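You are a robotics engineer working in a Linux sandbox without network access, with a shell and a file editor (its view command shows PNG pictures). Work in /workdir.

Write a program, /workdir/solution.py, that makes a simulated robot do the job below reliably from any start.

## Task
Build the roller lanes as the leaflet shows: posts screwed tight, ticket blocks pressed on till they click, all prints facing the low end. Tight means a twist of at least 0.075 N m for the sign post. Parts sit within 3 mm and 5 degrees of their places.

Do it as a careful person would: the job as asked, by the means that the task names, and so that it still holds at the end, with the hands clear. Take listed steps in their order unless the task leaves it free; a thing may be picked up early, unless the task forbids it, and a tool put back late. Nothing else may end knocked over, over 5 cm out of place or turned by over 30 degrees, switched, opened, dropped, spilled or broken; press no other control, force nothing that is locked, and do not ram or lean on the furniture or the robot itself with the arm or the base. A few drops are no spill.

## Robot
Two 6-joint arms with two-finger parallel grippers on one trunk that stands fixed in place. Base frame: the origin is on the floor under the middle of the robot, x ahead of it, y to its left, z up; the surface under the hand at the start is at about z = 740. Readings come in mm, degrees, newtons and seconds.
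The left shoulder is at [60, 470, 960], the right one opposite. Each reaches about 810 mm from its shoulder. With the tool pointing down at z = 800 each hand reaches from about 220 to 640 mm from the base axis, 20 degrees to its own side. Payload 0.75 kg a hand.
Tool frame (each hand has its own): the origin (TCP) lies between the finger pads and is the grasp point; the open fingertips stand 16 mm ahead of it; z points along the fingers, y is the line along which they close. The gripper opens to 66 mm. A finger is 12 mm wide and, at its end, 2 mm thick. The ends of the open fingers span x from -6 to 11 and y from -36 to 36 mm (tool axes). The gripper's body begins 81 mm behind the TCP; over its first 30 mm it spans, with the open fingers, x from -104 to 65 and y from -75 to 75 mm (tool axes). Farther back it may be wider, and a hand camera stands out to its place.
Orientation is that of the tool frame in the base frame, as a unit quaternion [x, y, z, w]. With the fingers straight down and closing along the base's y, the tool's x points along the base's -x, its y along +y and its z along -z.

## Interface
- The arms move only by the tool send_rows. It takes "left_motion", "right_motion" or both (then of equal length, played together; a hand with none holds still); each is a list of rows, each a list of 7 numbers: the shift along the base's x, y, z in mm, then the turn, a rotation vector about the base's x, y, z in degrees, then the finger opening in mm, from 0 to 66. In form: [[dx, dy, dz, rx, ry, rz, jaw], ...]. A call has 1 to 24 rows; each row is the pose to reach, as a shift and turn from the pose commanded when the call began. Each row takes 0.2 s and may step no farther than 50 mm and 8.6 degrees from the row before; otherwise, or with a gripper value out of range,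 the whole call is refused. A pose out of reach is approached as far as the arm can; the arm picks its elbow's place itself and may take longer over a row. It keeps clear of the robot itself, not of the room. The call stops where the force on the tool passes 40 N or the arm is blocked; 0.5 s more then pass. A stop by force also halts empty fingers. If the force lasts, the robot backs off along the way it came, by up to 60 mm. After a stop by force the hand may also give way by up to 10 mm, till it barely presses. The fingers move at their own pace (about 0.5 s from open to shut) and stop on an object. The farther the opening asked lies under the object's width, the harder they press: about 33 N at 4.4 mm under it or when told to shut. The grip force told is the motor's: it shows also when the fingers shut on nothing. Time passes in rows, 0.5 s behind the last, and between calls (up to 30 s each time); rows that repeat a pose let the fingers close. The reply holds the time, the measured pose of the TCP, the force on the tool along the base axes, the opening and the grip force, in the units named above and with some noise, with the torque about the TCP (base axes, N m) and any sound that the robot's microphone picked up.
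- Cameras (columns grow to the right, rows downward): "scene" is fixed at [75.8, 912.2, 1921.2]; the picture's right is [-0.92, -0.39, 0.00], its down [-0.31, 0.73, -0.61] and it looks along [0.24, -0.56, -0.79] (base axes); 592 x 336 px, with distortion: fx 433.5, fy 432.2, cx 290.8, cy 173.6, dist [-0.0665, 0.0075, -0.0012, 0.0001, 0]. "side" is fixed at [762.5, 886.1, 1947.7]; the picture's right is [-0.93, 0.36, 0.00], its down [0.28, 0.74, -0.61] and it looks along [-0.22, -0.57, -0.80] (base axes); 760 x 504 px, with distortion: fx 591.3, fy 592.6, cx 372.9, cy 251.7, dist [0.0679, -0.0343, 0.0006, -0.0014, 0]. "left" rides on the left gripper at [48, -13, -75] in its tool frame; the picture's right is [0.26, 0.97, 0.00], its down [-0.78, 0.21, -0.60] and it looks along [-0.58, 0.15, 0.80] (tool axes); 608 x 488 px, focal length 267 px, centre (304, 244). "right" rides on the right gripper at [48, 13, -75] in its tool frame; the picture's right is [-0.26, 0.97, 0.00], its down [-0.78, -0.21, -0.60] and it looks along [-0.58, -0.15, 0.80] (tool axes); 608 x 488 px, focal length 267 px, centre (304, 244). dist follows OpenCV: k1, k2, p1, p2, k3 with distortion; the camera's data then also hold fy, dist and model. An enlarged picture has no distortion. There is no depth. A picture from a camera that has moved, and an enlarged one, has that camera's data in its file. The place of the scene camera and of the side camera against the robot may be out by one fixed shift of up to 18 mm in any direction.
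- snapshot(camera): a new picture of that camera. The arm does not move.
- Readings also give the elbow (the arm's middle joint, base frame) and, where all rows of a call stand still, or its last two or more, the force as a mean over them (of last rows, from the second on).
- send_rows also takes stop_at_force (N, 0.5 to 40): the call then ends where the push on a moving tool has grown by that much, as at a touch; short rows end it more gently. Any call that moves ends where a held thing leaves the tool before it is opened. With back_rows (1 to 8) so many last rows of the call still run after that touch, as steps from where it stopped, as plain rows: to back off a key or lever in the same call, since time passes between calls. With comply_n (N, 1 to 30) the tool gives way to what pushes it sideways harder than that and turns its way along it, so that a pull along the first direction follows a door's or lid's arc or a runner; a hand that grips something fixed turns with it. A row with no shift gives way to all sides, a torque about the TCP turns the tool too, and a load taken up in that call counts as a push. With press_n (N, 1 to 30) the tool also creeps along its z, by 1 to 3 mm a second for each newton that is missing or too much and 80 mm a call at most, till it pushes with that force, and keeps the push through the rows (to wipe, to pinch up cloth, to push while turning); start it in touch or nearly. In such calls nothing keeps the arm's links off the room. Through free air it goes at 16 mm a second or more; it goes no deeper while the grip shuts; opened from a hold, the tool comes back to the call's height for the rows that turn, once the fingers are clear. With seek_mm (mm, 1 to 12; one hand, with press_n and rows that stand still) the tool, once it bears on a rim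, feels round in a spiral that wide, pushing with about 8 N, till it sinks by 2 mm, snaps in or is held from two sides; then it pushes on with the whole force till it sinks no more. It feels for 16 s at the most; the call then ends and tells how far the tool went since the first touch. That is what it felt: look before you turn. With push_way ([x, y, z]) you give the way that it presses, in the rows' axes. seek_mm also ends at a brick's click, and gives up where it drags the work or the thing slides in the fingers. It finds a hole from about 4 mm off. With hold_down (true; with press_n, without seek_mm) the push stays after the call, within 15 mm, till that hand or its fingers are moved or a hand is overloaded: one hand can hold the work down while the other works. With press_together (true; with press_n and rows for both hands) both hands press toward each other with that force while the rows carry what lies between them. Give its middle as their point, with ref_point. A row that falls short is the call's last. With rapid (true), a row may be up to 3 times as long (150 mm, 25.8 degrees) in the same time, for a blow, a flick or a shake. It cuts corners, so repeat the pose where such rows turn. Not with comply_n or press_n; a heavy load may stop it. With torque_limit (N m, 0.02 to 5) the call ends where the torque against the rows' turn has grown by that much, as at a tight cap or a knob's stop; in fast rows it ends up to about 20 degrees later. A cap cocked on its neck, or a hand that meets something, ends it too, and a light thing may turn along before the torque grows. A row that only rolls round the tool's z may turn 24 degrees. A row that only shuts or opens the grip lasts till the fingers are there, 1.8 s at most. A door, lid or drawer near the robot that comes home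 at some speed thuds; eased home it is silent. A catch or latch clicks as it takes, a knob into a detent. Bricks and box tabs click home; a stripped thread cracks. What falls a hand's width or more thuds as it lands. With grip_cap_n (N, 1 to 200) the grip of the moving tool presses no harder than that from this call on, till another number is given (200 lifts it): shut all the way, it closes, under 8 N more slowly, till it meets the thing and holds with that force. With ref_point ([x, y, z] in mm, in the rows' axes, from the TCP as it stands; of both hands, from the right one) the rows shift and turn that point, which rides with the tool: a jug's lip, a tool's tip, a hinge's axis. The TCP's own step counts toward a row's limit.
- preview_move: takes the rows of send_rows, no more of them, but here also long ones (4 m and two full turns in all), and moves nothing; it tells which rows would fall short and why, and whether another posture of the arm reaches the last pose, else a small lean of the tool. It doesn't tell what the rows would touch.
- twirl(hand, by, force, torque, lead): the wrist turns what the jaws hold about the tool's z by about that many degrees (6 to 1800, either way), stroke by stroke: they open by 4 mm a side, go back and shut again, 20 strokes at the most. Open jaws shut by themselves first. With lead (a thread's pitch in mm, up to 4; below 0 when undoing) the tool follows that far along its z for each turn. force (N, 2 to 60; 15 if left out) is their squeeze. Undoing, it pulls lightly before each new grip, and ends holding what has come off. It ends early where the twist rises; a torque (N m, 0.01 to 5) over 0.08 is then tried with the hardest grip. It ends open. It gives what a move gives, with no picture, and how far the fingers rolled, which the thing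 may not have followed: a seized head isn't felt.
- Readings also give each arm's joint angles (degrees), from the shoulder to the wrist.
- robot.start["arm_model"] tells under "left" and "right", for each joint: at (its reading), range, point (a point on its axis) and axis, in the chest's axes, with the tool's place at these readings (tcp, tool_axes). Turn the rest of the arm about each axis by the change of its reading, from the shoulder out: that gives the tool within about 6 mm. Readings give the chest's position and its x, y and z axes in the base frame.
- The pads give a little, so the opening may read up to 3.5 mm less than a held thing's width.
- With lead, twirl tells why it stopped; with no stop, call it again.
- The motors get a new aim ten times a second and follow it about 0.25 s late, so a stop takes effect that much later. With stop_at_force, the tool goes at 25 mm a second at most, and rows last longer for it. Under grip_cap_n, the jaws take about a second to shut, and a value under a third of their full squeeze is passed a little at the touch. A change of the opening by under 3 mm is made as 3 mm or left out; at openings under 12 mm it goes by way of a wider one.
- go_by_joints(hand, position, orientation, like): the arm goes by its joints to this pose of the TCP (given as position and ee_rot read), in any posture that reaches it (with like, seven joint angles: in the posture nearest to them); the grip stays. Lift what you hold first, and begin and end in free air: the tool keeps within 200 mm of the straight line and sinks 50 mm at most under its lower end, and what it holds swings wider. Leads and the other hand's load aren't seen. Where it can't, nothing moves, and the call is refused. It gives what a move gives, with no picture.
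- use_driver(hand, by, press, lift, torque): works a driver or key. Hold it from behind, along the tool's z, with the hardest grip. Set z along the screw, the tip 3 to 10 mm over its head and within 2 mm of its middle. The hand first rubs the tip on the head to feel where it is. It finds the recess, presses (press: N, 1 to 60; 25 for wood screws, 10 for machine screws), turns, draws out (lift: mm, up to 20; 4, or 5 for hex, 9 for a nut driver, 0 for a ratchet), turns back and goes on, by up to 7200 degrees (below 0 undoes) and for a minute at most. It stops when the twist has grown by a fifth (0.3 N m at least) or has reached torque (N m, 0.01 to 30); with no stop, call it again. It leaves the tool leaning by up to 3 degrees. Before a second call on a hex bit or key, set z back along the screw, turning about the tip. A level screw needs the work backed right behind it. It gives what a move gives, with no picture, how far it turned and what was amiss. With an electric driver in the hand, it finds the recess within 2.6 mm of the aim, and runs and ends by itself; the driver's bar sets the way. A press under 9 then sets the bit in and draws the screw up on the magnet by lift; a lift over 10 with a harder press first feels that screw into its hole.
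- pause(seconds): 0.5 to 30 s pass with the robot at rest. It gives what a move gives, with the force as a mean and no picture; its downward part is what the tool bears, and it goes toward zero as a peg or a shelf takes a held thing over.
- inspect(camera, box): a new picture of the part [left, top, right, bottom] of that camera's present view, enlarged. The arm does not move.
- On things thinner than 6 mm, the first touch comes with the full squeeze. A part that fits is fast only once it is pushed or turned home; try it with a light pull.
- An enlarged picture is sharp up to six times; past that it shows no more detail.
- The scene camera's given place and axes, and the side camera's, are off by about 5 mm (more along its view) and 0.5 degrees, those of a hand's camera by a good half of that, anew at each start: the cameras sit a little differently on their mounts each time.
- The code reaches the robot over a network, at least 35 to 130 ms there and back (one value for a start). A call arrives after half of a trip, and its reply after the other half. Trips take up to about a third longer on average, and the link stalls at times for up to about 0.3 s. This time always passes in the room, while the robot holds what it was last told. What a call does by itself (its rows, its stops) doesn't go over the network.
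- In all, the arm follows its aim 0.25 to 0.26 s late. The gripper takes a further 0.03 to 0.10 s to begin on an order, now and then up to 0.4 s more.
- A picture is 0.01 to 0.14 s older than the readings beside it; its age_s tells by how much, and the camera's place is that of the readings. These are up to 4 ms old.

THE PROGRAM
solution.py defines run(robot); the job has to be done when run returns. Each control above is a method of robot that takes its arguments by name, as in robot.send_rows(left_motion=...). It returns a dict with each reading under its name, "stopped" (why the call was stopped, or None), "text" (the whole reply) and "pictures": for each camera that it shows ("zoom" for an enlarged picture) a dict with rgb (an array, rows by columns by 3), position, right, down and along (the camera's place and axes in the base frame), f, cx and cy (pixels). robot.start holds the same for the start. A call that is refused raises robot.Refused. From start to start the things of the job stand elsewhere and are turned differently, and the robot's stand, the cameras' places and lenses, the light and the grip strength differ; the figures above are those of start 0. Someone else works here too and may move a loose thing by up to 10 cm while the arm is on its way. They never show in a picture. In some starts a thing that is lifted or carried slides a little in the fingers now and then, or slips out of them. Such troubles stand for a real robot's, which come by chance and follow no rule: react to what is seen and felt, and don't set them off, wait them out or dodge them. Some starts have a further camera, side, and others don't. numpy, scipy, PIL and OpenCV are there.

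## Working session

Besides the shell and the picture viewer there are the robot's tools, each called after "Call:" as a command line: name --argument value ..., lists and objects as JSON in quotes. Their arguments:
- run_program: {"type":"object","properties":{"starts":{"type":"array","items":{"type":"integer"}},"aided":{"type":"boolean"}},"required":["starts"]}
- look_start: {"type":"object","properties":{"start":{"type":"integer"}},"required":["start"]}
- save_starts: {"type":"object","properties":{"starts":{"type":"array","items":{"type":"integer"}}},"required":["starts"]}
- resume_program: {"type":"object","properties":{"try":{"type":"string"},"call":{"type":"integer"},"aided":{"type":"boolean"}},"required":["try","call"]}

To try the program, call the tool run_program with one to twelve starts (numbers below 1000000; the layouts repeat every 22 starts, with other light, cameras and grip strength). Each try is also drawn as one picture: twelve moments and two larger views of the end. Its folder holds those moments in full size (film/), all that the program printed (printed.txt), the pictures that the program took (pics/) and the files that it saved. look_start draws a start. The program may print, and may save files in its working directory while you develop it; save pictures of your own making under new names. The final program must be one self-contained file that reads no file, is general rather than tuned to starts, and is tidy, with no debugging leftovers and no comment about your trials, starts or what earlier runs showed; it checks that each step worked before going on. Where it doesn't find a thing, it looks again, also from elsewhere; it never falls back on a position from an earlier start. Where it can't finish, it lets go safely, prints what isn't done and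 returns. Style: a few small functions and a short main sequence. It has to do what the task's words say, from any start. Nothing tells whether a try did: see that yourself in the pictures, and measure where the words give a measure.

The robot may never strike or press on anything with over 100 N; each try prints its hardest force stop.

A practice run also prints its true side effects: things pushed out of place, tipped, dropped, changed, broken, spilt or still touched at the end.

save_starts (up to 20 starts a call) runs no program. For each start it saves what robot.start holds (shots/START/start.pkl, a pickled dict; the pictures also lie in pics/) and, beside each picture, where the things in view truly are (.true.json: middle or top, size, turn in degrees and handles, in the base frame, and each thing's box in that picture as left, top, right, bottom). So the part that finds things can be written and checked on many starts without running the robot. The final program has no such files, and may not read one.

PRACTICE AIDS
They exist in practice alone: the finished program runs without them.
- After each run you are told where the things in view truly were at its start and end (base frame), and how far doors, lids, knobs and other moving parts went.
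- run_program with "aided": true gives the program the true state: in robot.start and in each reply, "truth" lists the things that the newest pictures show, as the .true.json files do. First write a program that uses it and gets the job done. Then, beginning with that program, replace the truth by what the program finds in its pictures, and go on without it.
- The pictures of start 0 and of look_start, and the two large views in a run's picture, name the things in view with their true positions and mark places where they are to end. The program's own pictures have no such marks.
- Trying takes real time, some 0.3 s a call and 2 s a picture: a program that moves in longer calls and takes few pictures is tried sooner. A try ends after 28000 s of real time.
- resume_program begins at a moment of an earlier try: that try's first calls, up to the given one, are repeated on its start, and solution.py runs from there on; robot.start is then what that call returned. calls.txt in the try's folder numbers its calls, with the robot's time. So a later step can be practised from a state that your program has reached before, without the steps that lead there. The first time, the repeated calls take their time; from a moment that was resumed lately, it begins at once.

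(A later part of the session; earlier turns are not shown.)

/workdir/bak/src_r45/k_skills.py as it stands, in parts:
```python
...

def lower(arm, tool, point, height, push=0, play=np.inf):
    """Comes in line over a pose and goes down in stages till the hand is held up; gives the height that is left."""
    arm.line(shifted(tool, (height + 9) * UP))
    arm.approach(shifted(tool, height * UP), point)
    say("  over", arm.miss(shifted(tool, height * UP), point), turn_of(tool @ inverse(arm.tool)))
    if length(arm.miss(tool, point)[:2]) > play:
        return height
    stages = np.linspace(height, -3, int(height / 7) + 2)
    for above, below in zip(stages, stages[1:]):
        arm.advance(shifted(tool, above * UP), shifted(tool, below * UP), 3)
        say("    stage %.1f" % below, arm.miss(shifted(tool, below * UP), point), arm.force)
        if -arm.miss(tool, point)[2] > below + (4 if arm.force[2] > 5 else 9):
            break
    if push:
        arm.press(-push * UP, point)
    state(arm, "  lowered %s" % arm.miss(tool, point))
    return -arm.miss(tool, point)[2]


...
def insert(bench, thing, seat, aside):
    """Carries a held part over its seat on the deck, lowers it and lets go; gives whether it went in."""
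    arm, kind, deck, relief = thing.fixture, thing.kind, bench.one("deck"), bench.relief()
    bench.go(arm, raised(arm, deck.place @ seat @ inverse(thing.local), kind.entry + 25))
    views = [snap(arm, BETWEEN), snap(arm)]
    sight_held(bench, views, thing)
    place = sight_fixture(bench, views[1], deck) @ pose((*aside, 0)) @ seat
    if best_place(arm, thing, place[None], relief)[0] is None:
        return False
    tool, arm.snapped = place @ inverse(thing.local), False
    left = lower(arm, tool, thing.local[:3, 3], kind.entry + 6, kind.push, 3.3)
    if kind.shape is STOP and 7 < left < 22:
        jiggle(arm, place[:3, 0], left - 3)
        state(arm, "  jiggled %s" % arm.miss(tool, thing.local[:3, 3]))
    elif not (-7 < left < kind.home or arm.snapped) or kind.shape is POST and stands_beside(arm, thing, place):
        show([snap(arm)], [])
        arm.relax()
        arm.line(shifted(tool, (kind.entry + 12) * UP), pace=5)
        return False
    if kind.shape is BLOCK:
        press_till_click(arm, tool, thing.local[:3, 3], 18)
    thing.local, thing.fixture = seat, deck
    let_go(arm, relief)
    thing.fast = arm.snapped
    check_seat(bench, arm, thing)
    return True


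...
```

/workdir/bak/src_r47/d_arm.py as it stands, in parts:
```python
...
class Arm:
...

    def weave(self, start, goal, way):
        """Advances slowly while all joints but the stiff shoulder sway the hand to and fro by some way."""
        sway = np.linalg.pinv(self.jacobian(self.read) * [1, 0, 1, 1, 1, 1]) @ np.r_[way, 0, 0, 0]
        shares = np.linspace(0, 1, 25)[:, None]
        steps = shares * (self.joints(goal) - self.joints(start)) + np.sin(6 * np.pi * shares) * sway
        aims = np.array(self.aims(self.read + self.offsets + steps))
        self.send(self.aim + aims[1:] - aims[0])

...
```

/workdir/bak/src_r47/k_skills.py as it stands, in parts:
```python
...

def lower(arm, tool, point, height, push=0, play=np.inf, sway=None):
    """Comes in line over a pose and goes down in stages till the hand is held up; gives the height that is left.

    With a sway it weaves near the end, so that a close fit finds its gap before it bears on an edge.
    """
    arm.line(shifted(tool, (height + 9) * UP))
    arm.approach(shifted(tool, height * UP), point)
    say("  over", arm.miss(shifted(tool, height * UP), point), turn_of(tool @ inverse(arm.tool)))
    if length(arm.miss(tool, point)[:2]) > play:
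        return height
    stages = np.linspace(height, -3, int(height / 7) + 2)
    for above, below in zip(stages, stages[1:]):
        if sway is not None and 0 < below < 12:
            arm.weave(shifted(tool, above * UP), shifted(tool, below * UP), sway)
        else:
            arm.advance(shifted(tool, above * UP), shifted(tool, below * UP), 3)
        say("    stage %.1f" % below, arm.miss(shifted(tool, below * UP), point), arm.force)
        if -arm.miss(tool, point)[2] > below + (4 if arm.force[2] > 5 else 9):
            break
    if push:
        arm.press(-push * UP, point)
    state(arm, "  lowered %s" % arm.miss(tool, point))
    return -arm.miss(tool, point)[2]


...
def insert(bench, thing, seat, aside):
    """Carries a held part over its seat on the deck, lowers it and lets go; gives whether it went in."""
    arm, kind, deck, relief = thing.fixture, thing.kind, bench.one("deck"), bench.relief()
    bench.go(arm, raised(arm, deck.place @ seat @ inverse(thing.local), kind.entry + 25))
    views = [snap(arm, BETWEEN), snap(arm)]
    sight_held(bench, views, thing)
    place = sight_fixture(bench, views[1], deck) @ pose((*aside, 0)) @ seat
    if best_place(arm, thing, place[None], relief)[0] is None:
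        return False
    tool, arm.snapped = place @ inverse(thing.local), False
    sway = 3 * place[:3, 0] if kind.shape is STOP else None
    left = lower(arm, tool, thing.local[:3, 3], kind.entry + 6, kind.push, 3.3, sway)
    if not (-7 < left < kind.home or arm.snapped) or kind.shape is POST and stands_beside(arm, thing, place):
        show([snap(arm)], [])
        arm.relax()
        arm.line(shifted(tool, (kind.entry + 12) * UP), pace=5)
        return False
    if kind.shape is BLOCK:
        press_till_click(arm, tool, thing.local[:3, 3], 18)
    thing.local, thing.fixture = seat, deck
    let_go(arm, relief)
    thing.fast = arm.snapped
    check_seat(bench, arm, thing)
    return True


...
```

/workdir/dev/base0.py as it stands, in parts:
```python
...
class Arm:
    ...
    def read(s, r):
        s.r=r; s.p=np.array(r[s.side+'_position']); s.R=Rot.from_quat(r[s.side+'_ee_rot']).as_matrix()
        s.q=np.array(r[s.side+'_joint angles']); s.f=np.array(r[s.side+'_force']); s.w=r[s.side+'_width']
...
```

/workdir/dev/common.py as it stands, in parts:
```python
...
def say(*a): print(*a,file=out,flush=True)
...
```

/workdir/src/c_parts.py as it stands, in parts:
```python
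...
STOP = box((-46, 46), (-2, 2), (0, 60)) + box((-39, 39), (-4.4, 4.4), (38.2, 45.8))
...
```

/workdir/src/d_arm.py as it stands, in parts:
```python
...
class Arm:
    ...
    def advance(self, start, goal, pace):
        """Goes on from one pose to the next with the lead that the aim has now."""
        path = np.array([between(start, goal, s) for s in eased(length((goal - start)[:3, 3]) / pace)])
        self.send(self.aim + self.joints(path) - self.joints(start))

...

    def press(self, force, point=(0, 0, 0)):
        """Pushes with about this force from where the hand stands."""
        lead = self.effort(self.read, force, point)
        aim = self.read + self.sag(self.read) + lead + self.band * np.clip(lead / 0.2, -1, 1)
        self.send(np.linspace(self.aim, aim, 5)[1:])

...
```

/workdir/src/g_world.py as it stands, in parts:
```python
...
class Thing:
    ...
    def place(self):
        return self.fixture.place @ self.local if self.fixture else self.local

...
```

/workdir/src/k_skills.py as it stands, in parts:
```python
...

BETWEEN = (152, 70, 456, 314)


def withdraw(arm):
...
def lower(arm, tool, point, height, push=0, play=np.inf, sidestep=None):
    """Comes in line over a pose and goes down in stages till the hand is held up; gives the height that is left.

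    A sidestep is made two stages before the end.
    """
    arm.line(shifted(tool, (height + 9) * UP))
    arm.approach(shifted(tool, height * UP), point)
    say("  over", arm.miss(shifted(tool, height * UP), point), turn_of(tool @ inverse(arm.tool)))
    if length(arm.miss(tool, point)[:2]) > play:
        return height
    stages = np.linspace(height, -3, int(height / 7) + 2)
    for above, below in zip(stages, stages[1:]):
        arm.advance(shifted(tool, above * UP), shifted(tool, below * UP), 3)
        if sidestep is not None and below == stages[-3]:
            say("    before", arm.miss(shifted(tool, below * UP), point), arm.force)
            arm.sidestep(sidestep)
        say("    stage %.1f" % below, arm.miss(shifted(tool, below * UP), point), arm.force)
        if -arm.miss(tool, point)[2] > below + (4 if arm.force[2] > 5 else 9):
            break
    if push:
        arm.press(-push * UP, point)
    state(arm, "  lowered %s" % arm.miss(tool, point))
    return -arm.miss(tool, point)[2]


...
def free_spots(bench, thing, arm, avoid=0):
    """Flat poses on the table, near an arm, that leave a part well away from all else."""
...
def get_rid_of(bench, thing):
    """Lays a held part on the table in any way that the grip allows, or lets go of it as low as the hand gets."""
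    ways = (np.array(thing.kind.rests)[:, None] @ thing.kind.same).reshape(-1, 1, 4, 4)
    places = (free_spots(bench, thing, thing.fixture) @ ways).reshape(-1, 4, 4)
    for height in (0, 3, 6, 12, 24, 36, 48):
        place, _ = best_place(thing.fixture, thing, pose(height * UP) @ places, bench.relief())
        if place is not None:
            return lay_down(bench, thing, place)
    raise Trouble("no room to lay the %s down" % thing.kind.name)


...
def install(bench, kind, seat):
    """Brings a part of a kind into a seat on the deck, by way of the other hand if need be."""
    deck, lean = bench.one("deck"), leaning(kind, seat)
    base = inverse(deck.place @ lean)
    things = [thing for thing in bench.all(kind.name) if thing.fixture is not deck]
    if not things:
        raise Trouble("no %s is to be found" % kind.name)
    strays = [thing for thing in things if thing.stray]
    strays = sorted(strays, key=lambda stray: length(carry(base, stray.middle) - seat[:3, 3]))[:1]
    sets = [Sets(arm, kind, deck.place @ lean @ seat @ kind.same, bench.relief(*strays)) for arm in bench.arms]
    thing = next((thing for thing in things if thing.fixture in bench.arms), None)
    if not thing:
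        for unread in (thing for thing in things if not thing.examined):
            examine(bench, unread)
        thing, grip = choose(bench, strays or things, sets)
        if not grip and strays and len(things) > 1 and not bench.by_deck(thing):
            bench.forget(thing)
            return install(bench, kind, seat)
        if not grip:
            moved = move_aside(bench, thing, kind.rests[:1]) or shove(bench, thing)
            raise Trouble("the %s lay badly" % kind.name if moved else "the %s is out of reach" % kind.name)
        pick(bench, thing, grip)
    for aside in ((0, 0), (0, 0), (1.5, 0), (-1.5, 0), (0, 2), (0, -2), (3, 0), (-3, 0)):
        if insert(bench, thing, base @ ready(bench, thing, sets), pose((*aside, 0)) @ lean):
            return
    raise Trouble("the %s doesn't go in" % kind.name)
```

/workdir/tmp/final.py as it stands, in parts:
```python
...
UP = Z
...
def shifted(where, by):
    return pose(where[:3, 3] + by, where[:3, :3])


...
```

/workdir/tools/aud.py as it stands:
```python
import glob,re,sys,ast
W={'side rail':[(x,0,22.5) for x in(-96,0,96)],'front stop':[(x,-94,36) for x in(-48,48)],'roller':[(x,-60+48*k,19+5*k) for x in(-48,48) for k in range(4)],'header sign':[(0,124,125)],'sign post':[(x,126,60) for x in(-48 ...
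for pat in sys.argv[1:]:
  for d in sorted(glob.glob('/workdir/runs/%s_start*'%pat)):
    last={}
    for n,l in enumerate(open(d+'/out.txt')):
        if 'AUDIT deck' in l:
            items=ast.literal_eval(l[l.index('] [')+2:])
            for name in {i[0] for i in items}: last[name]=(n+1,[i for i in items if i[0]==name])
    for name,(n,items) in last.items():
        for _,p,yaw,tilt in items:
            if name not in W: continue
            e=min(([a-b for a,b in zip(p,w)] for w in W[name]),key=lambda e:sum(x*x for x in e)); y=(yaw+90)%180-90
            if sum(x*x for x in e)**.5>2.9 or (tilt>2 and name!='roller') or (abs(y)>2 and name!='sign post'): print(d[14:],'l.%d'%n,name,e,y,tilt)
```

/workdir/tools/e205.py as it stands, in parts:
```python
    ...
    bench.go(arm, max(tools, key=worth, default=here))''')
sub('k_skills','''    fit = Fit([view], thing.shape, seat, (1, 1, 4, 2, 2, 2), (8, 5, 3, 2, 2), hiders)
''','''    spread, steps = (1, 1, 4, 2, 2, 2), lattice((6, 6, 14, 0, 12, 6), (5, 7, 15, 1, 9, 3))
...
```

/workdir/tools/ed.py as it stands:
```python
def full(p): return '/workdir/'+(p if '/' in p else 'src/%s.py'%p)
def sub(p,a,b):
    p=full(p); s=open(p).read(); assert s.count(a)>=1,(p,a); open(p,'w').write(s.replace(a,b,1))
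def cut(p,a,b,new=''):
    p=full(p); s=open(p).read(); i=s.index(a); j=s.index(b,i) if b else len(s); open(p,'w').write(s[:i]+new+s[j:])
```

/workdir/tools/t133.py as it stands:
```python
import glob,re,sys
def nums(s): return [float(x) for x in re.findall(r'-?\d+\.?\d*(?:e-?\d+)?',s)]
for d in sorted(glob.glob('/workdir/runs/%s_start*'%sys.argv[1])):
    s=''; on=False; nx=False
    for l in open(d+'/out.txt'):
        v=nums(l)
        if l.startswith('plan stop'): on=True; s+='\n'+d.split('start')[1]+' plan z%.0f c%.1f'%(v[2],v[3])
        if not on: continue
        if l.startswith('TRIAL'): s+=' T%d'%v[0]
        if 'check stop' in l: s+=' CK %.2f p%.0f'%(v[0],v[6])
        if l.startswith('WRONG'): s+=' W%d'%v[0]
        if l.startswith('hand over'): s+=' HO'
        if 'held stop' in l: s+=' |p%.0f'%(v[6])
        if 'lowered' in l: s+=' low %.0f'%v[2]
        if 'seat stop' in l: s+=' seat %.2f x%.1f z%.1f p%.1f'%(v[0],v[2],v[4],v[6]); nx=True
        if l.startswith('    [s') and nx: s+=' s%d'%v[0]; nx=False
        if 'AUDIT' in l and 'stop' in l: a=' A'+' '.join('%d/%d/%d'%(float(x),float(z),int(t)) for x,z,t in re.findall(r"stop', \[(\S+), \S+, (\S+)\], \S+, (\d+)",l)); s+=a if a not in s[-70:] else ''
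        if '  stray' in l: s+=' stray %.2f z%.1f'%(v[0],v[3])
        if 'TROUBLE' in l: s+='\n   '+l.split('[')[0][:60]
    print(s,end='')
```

Call:
run_program --starts '[110,111,120,121,124,126,127,129]' --aided true

```text
start 110: the program ran to its end; ended at 1342 s after 747 calls; force stops 0; side effects: none; picture: runs/048_start110/film.png
truly, at the start (base frame, mm): lane deck middle [496.0, 57.0, 756.0], turned 3.0 degrees; side rail middle [378.0, -150.0, 778.0], turned -82.0 degrees; side rail middle [384.0, -200.0, 778.0], turned -82.0 degrees; side rail middle [391.0, -249.0, 778.0], turned -82.0 degrees; roller middle [449.0, 361.0, 758.0], turned 100.0 degrees; roller middle [371.0, 379.0, 757.0], turned -94.0 degrees; roller middle [292.0, 271.0, 754.0], turned -159.0 degrees; roller middle [558.0, 278.0, 751.0], turned -99.0 degrees; roller middle [315.0, 132.0, 751.0], turned 27.0 degrees; roller middle [303.0, 34.0, 751.0], turned -51.0 degrees; roller middle [485.0, 506.0, 751.0], turned 159.0 degrees; roller middle [498.0, 278.0, 757.0], turned -90.0 degrees; front stop middle [318.0, -345.0, 774.0], turned -82.0 degrees; front stop middle [368.0, -338.0, 774.0], turned -82.0 degrees; header sign middle [720.0, -166.0, 765.0], turned 127.0 degrees; sign post middle [439.0, -304.0, 815.0], turned -82.0 degrees
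truly, at the end (base frame, mm): lane deck middle [468.0, 58.0, 756.0], turned 3.0 degrees; side rail middle [564.0, 63.0, 784.0], turned 3.0 degrees; side rail middle [372.0, 54.0, 784.0], turned 3.0 degrees; side rail middle [468.0, 59.0, 784.0], turned 2.0 degrees; roller middle [449.0, 361.0, 758.0], turned 100.0 degrees; roller middle [371.0, 379.0, 757.0], turned -94.0 degrees; roller middle [292.0, 271.0, 754.0], turned -159.0 degrees; roller middle [558.0, 278.0, 751.0], turned -99.0 degrees; roller middle [406.0, 664.0, 751.0], turned -107.0 degrees; roller middle [465.0, 604.0, 751.0], turned 40.0 degrees; roller middle [485.0, 506.0, 751.0], turned 159.0 degrees; roller middle [498.0, 278.0, 757.0], turned -90.0 degrees; front stop middle [519.0, -33.0, 797.0], turned 3.0 degrees; front stop middle [423.0, -38.0, 797.0], turned 3.0 degrees; header sign middle [720.0, -166.0, 765.0], turned 127.0 degrees; sign post middle [439.0, -304.0, 815.0], turned -82.0 degrees
DONE 1

start 111: the program ran to its end; ended at 806 s after 466 calls; force stops 0; side effects: none; picture: runs/048_start111/film.png
truly, at the start (base frame, mm): lane deck middle [420.0, -153.0, 756.0], turned 91.0 degrees; side rail middle [501.0, -361.0, 778.0], turned -110.0 degrees; side rail middle [484.0, -408.0, 778.0], turned -110.0 degrees; side rail middle [467.0, -455.0, 778.0], turned -110.0 degrees; roller middle [273.0, 90.0, 751.0], turned -88.0 degrees; roller middle [587.0, 121.0, 751.0], turned -64.0 degrees; roller middle [516.0, 252.0, 757.0], turned 95.0 degrees; roller middle [378.0, -6.0, 751.0], turned -2.0 degrees; roller middle [324.0, 295.0, 754.0], turned 82.0 degrees; roller middle [388.0, 148.0, 757.0], turned -54.0 degrees; roller middle [388.0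, 299.0, 754.0], turned 76.0 degrees; roller middle [498.0, 78.0, 757.0], turned -90.0 degrees; front stop middle [358.0, -506.0, 774.0], turned -110.0 degrees; front stop middle [405.0, -523.0, 774.0], turned -110.0 degrees; header sign middle [655.0, -512.0, 765.0], turned -92.0 degrees; sign post middle [484.0, -525.0, 815.0], turned -110.0 degrees
truly, at the end (base frame, mm): lane deck middle [420.0, -153.0, 756.0], turned 91.0 degrees; side rail middle [418.0, -57.0, 784.0], turned 91.0 degrees; side rail middle [421.0, -153.0, 784.0], turned 91.0 degrees; side rail middle [423.0, -249.0, 784.0], turned 91.0 degrees; roller middle [273.0, 90.0, 751.0], turned -88.0 degrees; roller middle [587.0, 121.0, 751.0], turned -64.0 degrees; roller middle [516.0, 252.0, 757.0], turned 95.0 degrees; roller middle [378.0, -6.0, 751.0], turned -2.0 degrees; roller middle [324.0, 295.0, 754.0], turned 82.0 degrees; roller middle [388.0, 148.0, 757.0], turned -54.0 degrees; roller middle [388.0, 299.0, 754.0], turned 76.0 degrees; roller middle [498.0, 78.0, 757.0], turned -90.0 degrees; front stop middle [516.0, -200.0, 797.0], turned 91.0 degrees; front stop middle [514.0, -104.0, 797.0], turned 92.0 degrees; header sign middle [655.0, -512.0, 765.0], turned -92.0 degrees; sign post middle [485.0, -525.0, 815.0], turned -110.0 degrees
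DONE 0

start 120: the program ran to its end; ended at 1084 s after 632 calls; force stops 0; side effects: none; picture: runs/048_start120/film.png
truly, at the start (base frame, mm): lane deck middle [531.0, 40.0, 756.0], turned -86.0 degrees; side rail middle [440.0, -174.0, 778.0], turned -85.0 degrees; side rail middle [444.0, -224.0, 778.0], turned -85.0 degrees; side rail middle [448.0, -274.0, 778.0], turned -85.0 degrees; roller middle [324.0, 463.0, 751.0], turned 62.0 degrees; roller middle [411.0, 196.0, 751.0], turned -1.0 degrees; roller middle [496.0, 402.0, 757.0], turned -90.0 degrees; roller middle [400.0, 481.0, 755.0], turned -103.0 degrees; roller middle [581.0, 532.0, 751.0], turned -20.0 degrees; roller middle [323.0, 19.0, 751.0], turned -80.0 degrees; roller middle [624.0, 370.0, 751.0], turned 175.0 degrees; roller middle [548.0, 278.0, 757.0], turned -90.0 degrees; front stop middle [370.0, -366.0, 774.0], turned -85.0 degrees; front stop middle [420.0, -362.0, 774.0], turned -85.0 degrees; header sign middle [655.0, -403.0, 765.0], turned 90.0 degrees; sign post middle [493.0, -331.0, 815.0], turned -85.0 degrees
truly, at the end (base frame, mm): lane deck middle [443.0, 78.0, 756.0], turned -89.0 degrees; side rail middle [443.0, 78.0, 784.0], turned -88.0 degrees; side rail middle [441.0, 174.0, 784.0], turned -88.0 degrees; side rail middle [445.0, -18.0, 784.0], turned -88.0 degrees; roller middle [324.0, 463.0, 751.0], turned 62.0 degrees; roller middle [461.0, 610.0, 751.0], turned 134.0 degrees; roller middle [496.0, 402.0, 757.0], turned -90.0 degrees; roller middle [400.0, 481.0, 755.0], turned -103.0 degrees; roller middle [581.0, 532.0, 751.0], turned -20.0 degrees; roller middle [522.0, 670.0, 751.0], turned -80.0 degrees; roller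 middle [624.0, 370.0, 751.0], turned 175.0 degrees; roller middle [548.0, 278.0, 757.0], turned -90.0 degrees; front stop middle [350.0, 26.0, 797.0], turned 92.0 degrees; front stop middle [348.0, 123.0, 797.0], turned -89.0 degrees; header sign middle [655.0, -403.0, 765.0], turned 90.0 degrees; sign post middle [492.0, -331.0, 815.0], turned -85.0 degrees
DONE 0

start 121: the program ran to its end; ended at 1184 s after 685 calls; force stops 0; side effects: none; picture: runs/048_start121/film.png
truly, at the start (base frame, mm): lane deck middle [520.0, 101.0, 756.0], turned -1.0 degrees; side rail middle [522.0, -103.0, 778.0], turned -103.0 degrees; side rail middle [511.0, -152.0, 778.0], turned -103.0 degrees; side rail middle [499.0, -200.0, 778.0], turned -103.0 degrees; roller middle [339.0, 515.0, 754.0], turned 170.0 degrees; roller middle [320.0, 372.0, 751.0], turned 95.0 degrees; roller middle [482.0, 552.0, 751.0], turned -19.0 degrees; roller middle [548.0, 452.0, 757.0], turned -90.0 degrees; roller middle [360.0, 144.0, 751.0], turned 84.0 degrees; roller middle [444.0, 328.0, 757.0], turned -90.0 degrees; roller middle [637.0, 549.0, 751.0], turned 154.0 degrees; roller middle [667.0, 279.0, 751.0], turned -94.0 degrees; front stop middle [397.0, -264.0, 774.0], turned -103.0 degrees; front stop middle [446.0, -275.0, 774.0], turned -103.0 degrees; header sign middle [326.0, -271.0, 765.0], turned -93.0 degrees; sign post middle [524.0, -268.0, 815.0], turned -103.0 degrees
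truly, at the end (base frame, mm): lane deck middle [457.0, 99.0, 756.0], turned -2.0 degrees; side rail middle [361.0, 104.0, 784.0], turned -2.0 degrees; side rail middle [552.0, 95.0, 784.0], turned -3.0 degrees; side rail middle [456.0, 99.0, 784.0], turned -3.0 degrees; roller middle [339.0, 515.0, 754.0], turned 170.0 degrees; roller middle [320.0, 372.0, 751.0], turned 95.0 degrees; roller middle [482.0, 552.0, 751.0], turned -19.0 degrees; roller middle [548.0, 452.0, 757.0], turned -90.0 degrees; roller middle [448.0, 647.0, 751.0], turned 174.0 degrees; roller middle [444.0, 328.0, 757.0], turned -90.0 degrees; roller middle [637.0, 549.0, 751.0], turned 154.0 degrees; roller middle [667.0, 279.0, 751.0], turned -94.0 degrees; front stop middle [499.0, 3.0, 797.0], turned -2.0 degrees; front stop middle [404.0, 7.0, 797.0], turned -3.0 degrees; header sign middle [326.0, -271.0, 765.0], turned -93.0 degrees; sign post middle [525.0, -268.0, 815.0], turned -103.0 degrees
DONE 1

start 124: the program ran to its end; ended at 1189 s after 656 calls; force stops 0; side effects: none; picture: runs/048_start124/film.png
truly, at the start (base frame, mm): lane deck middle [466.0, 0.0, 756.0], turned -96.0 degrees; side rail middle [392.0, -221.0, 778.0], turned -63.0 degrees; side rail middle [415.0, -266.0, 778.0], turned -63.0 degrees; side rail middle [438.0, -310.0, 778.0], turned -63.0 degrees; roller middle [328.0, 395.0, 757.0], turned -94.0 degrees; roller middle [399.0, 336.0, 757.0], turned -89.0 degrees; roller middle [277.0, 187.0, 751.0], turned -120.0 degrees; roller middle [536.0, 284.0, 756.0], turned 22.0 degrees; roller middle [642.0, 371.0, 751.0], turned 9.0 degrees; roller middle [401.0, 212.0, 757.0], turned -89.0 degrees; roller middle [453.0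, 213.0, 757.0], turned -89.0 degrees; roller middle [505.0, 214.0, 757.0], turned -89.0 degrees; front stop middle [401.0, -425.0, 774.0], turned -63.0 degrees; front stop middle [445.0, -402.0, 774.0], turned -63.0 degrees; header sign middle [685.0, -115.0, 765.0], turned -110.0 degrees; sign post middle [501.0, -346.0, 815.0], turned -63.0 degrees
truly, at the end (base frame, mm): lane deck middle [466.0, 0.0, 756.0], turned -96.0 degrees; side rail middle [456.0, -96.0, 784.0], turned -96.0 degrees; side rail middle [476.0, 96.0, 784.0], turned -96.0 degrees; side rail middle [466.0, 0.0, 784.0], turned -96.0 degrees; roller middle [328.0, 395.0, 757.0], turned -94.0 degrees; roller middle [399.0, 336.0, 757.0], turned -89.0 degrees; roller middle [277.0, 187.0, 751.0], turned -120.0 degrees; roller middle [536.0, 284.0, 756.0], turned 22.0 degrees; roller middle [642.0, 371.0, 751.0], turned 9.0 degrees; roller middle [401.0, 212.0, 757.0], turned -89.0 degrees; roller middle [453.0, 213.0, 757.0], turned -89.0 degrees; roller middle [505.0, 214.0, 757.0], turned -89.0 degrees; front stop middle [377.0, 58.0, 797.0], turned -96.0 degrees; front stop middle [367.0, -39.0, 797.0], turned -96.0 degrees; header sign middle [685.0, -115.0, 765.0], turned -110.0 degrees; sign post middle [500.0, -346.0, 815.0], turned -63.0 degrees
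DONE 1

start 126: the program ran to its end; ended at 2542 s after 1445 calls; force stops 0; side effects: none; picture: runs/048_start126/film.png
truly, at the start (base frame, mm): lane deck middle [530.0, -18.0, 756.0], turned -83.0 degrees; side rail middle [437.0, -191.0, 778.0], turned -92.0 degrees; side rail middle [435.0, -241.0, 778.0], turned -92.0 degrees; side rail middle [434.0, -291.0, 778.0], turned -92.0 degrees; roller middle [322.0, 393.0, 751.0], turned 89.0 degrees; roller middle [324.0, 204.0, 751.0], turned 175.0 degrees; roller middle [711.0, 307.0, 751.0], turned 150.0 degrees; roller middle [548.0, 352.0, 757.0], turned -90.0 degrees; roller middle [319.0, 59.0, 751.0], turned 99.0 degrees; roller middle [342.0, 266.0, 754.0], turned 25.0 degrees; roller middle [496.0, 228.0, 757.0], turned -90.0 degrees; roller middle [681.0, 163.0, 751.0], turned -166.0 degrees; front stop middle [346.0, -373.0, 774.0], turned -92.0 degrees; front stop middle [396.0, -374.0, 774.0], turned -92.0 degrees; header sign middle [717.0, -335.0, 765.0], turned 145.0 degrees; sign post middle [472.0, -352.0, 815.0], turned -92.0 degrees
truly, at the end (base frame, mm): lane deck middle [442.0, 19.0, 756.0], turned -86.0 degrees; side rail middle [435.0, 115.0, 784.0], turned -86.0 degrees; side rail middle [443.0, 19.0, 784.0], turned -86.0 degrees; side rail middle [450.0, -77.0, 784.0], turned -85.0 degrees; roller middle [322.0, 393.0, 751.0], turned 89.0 degrees; roller middle [324.0, 204.0, 751.0], turned 175.0 degrees; roller middle [711.0, 307.0, 751.0], turned 150.0 degrees; roller middle [548.0, 352.0, 757.0], turned -90.0 degrees; roller middle [479.0, 632.0, 751.0], turned -125.0 degrees; roller middle [342.0, 266.0, 754.0], turned 25.0 degrees; roller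 middle [496.0, 228.0, 757.0], turned -90.0 degrees; roller middle [419.0, 567.0, 751.0], turned -31.0 degrees; front stop middle [353.0, -34.0, 797.0], turned 94.0 degrees; front stop middle [345.0, 61.0, 797.0], turned 95.0 degrees; header sign middle [717.0, -335.0, 765.0], turned 145.0 degrees; sign post middle [471.0, -351.0, 815.0], turned -92.0 degrees
DONE 4

start 127: the program ran to its end; ended at 922 s after 510 calls; force stops 0; side effects: none; picture: runs/048_start127/film.png
truly, at the start (base frame, mm): lane deck middle [448.0, 117.0, 756.0], turned -93.0 degrees; side rail middle [473.0, -128.0, 778.0], turned -101.0 degrees; side rail middle [464.0, -177.0, 778.0], turned -101.0 degrees; side rail middle [454.0, -226.0, 778.0], turned -101.0 degrees; roller middle [322.0, 405.0, 751.0], turned -58.0 degrees; roller middle [351.0, 511.0, 755.0], turned -10.0 degrees; roller middle [522.0, 566.0, 751.0], turned -10.0 degrees; roller middle [677.0, 252.0, 751.0], turned 92.0 degrees; roller middle [652.0, 474.0, 751.0], turned 70.0 degrees; roller middle [444.0, 328.0, 757.0], turned -90.0 degrees; roller middle [496.0, 328.0, 757.0], turned -90.0 degrees; roller middle [548.0, 328.0, 757.0], turned -90.0 degrees; front stop middle [355.0, -293.0, 774.0], turned -101.0 degrees; front stop middle [404.0, -303.0, 774.0], turned -101.0 degrees; header sign middle [757.0, -298.0, 765.0], turned -71.0 degrees; sign post middle [482.0, -292.0, 815.0], turned -101.0 degrees
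truly, at the end (base frame, mm): lane deck middle [448.0, 117.0, 756.0], turned -93.0 degrees; side rail middle [452.0, 214.0, 784.0], turned -93.0 degrees; side rail middle [448.0, 117.0, 784.0], turned -93.0 degrees; side rail middle [442.0, 21.0, 784.0], turned -93.0 degrees; roller middle [322.0, 405.0, 751.0], turned -58.0 degrees; roller middle [351.0, 511.0, 755.0], turned -10.0 degrees; roller middle [522.0, 566.0, 751.0], turned -10.0 degrees; roller middle [677.0, 252.0, 751.0], turned 92.0 degrees; roller middle [652.0, 474.0, 751.0], turned 70.0 degrees; roller middle [444.0, 328.0, 757.0], turned -90.0 degrees; roller middle [496.0, 328.0, 757.0], turned -90.0 degrees; roller middle [548.0, 328.0, 757.0], turned -90.0 degrees; front stop middle [356.0, 169.0, 797.0], turned -93.0 degrees; front stop middle [351.0, 73.0, 797.0], turned 87.0 degrees; header sign middle [757.0, -298.0, 765.0], turned -71.0 degrees; sign post middle [482.0, -292.0, 815.0], turned -101.0 degrees
DONE 0

start 129: the program ran to its end; ended at 1459 s after 794 calls; force stops 0; side effects: none; picture: runs/048_start129/film.png
truly, at the start (base frame, mm): lane deck middle [489.0, -122.0, 756.0], turned -86.0 degrees; side rail middle [484.0, -292.0, 778.0], turned -88.0 degrees; side rail middle [486.0, -342.0, 778.0], turned -88.0 degrees; side rail middle [488.0, -392.0, 778.0], turned -88.0 degrees; roller middle [338.0, 300.0, 751.0], turned 91.0 degrees; roller middle [667.0, 213.0, 751.0], turned 176.0 degrees; roller middle [484.0, 319.0, 756.0], turned -116.0 degrees; roller middle [311.0, 268.0, 751.0], turned -98.0 degrees; roller middle [452.0, 12.0, 751.0], turned -155.0 degrees; roller middle [305.0, 113.0, 751.0], turned -57.0 degrees; roller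 middle [679.0, 141.0, 751.0], turned 153.0 degrees; roller middle [575.0, 314.0, 756.0], turned 36.0 degrees; front stop middle [406.0, -480.0, 774.0], turned -88.0 degrees; front stop middle [456.0, -478.0, 774.0], turned -88.0 degrees; header sign middle [569.0, -617.0, 765.0], turned 157.0 degrees; sign post middle [530.0, -450.0, 815.0], turned -88.0 degrees
truly, at the end (base frame, mm): lane deck middle [457.0, -130.0, 756.0], turned -88.0 degrees; side rail middle [454.0, -34.0, 784.0], turned -88.0 degrees; side rail middle [457.0, -130.0, 784.0], turned -88.0 degrees; side rail middle [461.0, -226.0, 784.0], turned -88.0 degrees; roller middle [338.0, 300.0, 751.0], turned 91.0 degrees; roller middle [667.0, 213.0, 751.0], turned 176.0 degrees; roller middle [484.0, 319.0, 756.0], turned -116.0 degrees; roller middle [311.0, 268.0, 751.0], turned -98.0 degrees; roller middle [452.0, 12.0, 751.0], turned -155.0 degrees; roller middle [305.0, 113.0, 751.0], turned -57.0 degrees; roller middle [679.0, 141.0, 751.0], turned 153.0 degrees; roller middle [575.0, 314.0, 756.0], turned 36.0 degrees; front stop middle [365.0, -182.0, 797.0], turned 92.0 degrees; front stop middle [362.0, -85.0, 797.0], turned -88.0 degrees; header sign middle [569.0, -617.0, 765.0], turned 157.0 degrees; sign post middle [530.0, -450.0, 815.0], turned -88.0 degrees
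DONE 2
```

```bash
cd /workdir/tools; python3 t133.py 048 | sed 's/ seat [0-9.]* x[-0-9.]* z[-0-9.]* p[-0-9.]*//g'; echo; python3 aud.py 048 | grep -v "front stop" | cut -c1-200
```

```text
110 plan z774 c1.4 T0 |p-0 low -4 A45/40/5 T2 |p1 low -14 T-2 |p-1 low -7 A46/41/5 |p0 low -6 s37 CK 0.91 p0 A47/36/0
110 plan z774 c7.9 HO |p0 HO |p1 T0 |p0 low -3 A49/36/0 -45/39/3 T2 |p1 low -10 T-2 |p-2 low -4 A49/36/0 -45/39/4 |p0 low -11 |p-2 low -9 |p-4 low -5 s60 CK 0.94 p-4 CK 0.95 p0
   TROUBLE the stop doesn't sit well  stray 0.96 z796.5
110 plan z796 c2.1 |p1 low -4 s69 CK 0.90 p0 CK 0.93 p-0 A46/36/0 -50/36/0
111 plan z774 c0.5 T0 |p0 low -11 T2 |p-1 low -6 A-42/40/4 T-2 |p1 low -11 |p-2 low -11 |p-2 low -6 s34 CK 0.84 p-0 A-49/36/0
111 plan z774 c7.3 T0 |p-1 low -3 A-51/36/1 44/40/4 T2 |p0 T-2 |p0 |p-0 HO |p0 HO |p-0 |p-0 low -3 s52 CK 0.84 p-0 CK 0.85 p-0 A-49/36/0 47/36/0
120 plan z774 c0.6 T0 |p0 low -5 A43/40/4 T2 |p-1 low -10 T-2 |p-3 low -5 A42/39/3 |p1 low -4 s44 CK 0.83 p0 A48/36/0
120 plan z774 c7.2 HO |p-3 T0 |p-3 low -2 A49/36/0 -45/37/2 T2 |p2 low -11 T-2 |p-3 low -11 |p-1 low -12 |p-1 low -2 s63 CK 0.84 p0 CK 0.83 p-0 A50/36/0 -47/36/0
121 plan z774 c2.5 T0 |p-1 low -13 T2 |p-0 low -12 T-2 |p-0 low -7 |p-0 low -5 s41 CK 0.93 p0 A45/36/0
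121 plan z774 c4.3 T0 |p-2 low -6 A52/37/1 -43/41/6 T2 |p-1 low -9 T-2 |p1 low -6 A51/34/5 -45/40/5 |p-1 low -5 s54 CK 0.96 p-5 CK 0.94 p0
   TROUBLE the stop doesn't sit well  stray 0.96 z796.4
121 plan z796 c2.2 |p-0 low -4 s63 CK 0.95 p-0 CK 0.95 p-0 A45/36/0 -50/36/0
124 plan z774 c0.8 T0 |p1 low -4 A-47/38/3 T2 |p-0 low -5 A-46/40/3 T-2 |p-0 low -6 A-50/41/3 |p-0 low -4 s28 CK 0.90 p0 A-47/36/0
124 plan z774 c7.5 HO |p-1 T0 |p0 low -12 T2 |p1 low -2 A-52/34/5 45/39/4 T-2 |p-0 low -5 A-52/34/5 44/40/4 |p0 low -11 |p1 low -11 |p2 low -5 s49 CK 0.90 p4 CK 0.87 p0
   TROUBLE the stop doesn't sit well  stray 0.96 z795.7
124 plan z796 c0.4 |p-0 low -3 s58 CK 0.90 p-0 CK 0.88 p0 A-48/36/0 49/36/0
126 plan z774 c0.5 T0 |p-0 low -12 T2 |p-2 low -10 T-2 |p-2 low -3 A44/39/3 |p2 low -10 |p-5 low -3 s48 CK 0.95 p0 A50/36/0
126 plan z774 c7.2 HO |p0 T0 |p-1 low -15 T2 |p0 low -2 A53/37/1 -42/38/1 T-2 |p3 |p-0 low -13 |p-1 low -9 |p-0 low -5 s69 CK 0.94 p4 CK 0.86 p5
   TROUBLE the stop doesn't sit well  stray 0.89 z794.3 stray 0.88 z795.0
126 plan z794 c0.8 |p-0 low -13 |p-1 low -13 |p-0 low -4 s85 CK 0.94 p-0 A51/36/1 -45/34/5
126 plan z795 c0.4 |p0 low -4 s91 CK 0.94 p-5 CK 0.87 p-6
   TROUBLE the stop doesn't sit well  stray 0.89 z794.9 stray 0.89 z795.1
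126 plan z795 c0.8 |p0 low -3 s101 CK 0.93 p-0 A51/36/0 -45/34/6
126 plan z795 c0.4 |p-0 low -6 s107 CK 0.96 p-5 CK 0.88 p-6
   TROUBLE the stop doesn't sit well  stray 0.89 z794.3 stray 0.87 z795.5
126 plan z794 c0.8 |p-0 low -5 s117 CK 0.92 p-0 A51/36/1 -45/35/6
126 plan z796 c0.4 |p0 low -12 |p2 low -10 |p3 low -4 s129 CK 0.94 p-4 CK 0.89 p-0
   TROUBLE the stop doesn't sit well  stray 0.97 z794.7
126 plan z795 c0.8 |p-2 low -5 s138 CK 0.96 p-0 CK 0.89 p-0 A47/36/0 -49/36/0
127 plan z774 c3.2 T0 |p-0 low -4 A-48/40/3 T2 |p0 low -7 A-46/43/4 T-2 |p0 low -11 |p0 low -14 |p0 low -6 s34 CK 0.87 p-0 A-46/36/0
127 plan z774 c4.4 T0 |p-1 low -3 A-50/36/0 45/40/5 T2 |p0 low -9 T-2 |p-0 low -3 A-53/37/1 43/41/5 |p-0 low -5 s47 CK 0.88 p-0 CK 0.86 p-0 A-47/36/0 49/36/0
129 plan z774 c0.4 T0 |p0 low -8 T2 |p4 low -9 T-2 |p5 low -0 A42/36/2 |p-5 low -8 |p5 low -8 |p5 low 0 s36 CK 0.86 p0 A47/36/0
129 plan z774 c7.0 T0 |p-1 low -3 A53/34/5 -50/39/5 T2 |p-1 T-2 |p1 |p-1 HO |p2 HO |p1 |p0 low -1 s54 CK 0.86 p4 CK 0.92 p0
   TROUBLE the stop doesn't sit well  stray 0.79 z795.2
129 plan z795 c0.3 |p0 low -4 s63 CK 0.86 p4 CK 0.91 p0
   TROUBLE the stop doesn't sit well  stray 0.84 z794.3
129 plan z794 c0.3 |p0 low -10 |p3 low -7 |p4 low -10 |p11 low -0 s81 CK 0.87 p-0 CK 0.91 p0 A49/36/0 -48/36/0
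048_start129 l.260 side rail [1.0, 1.0, 0.5] 0.0 3
```

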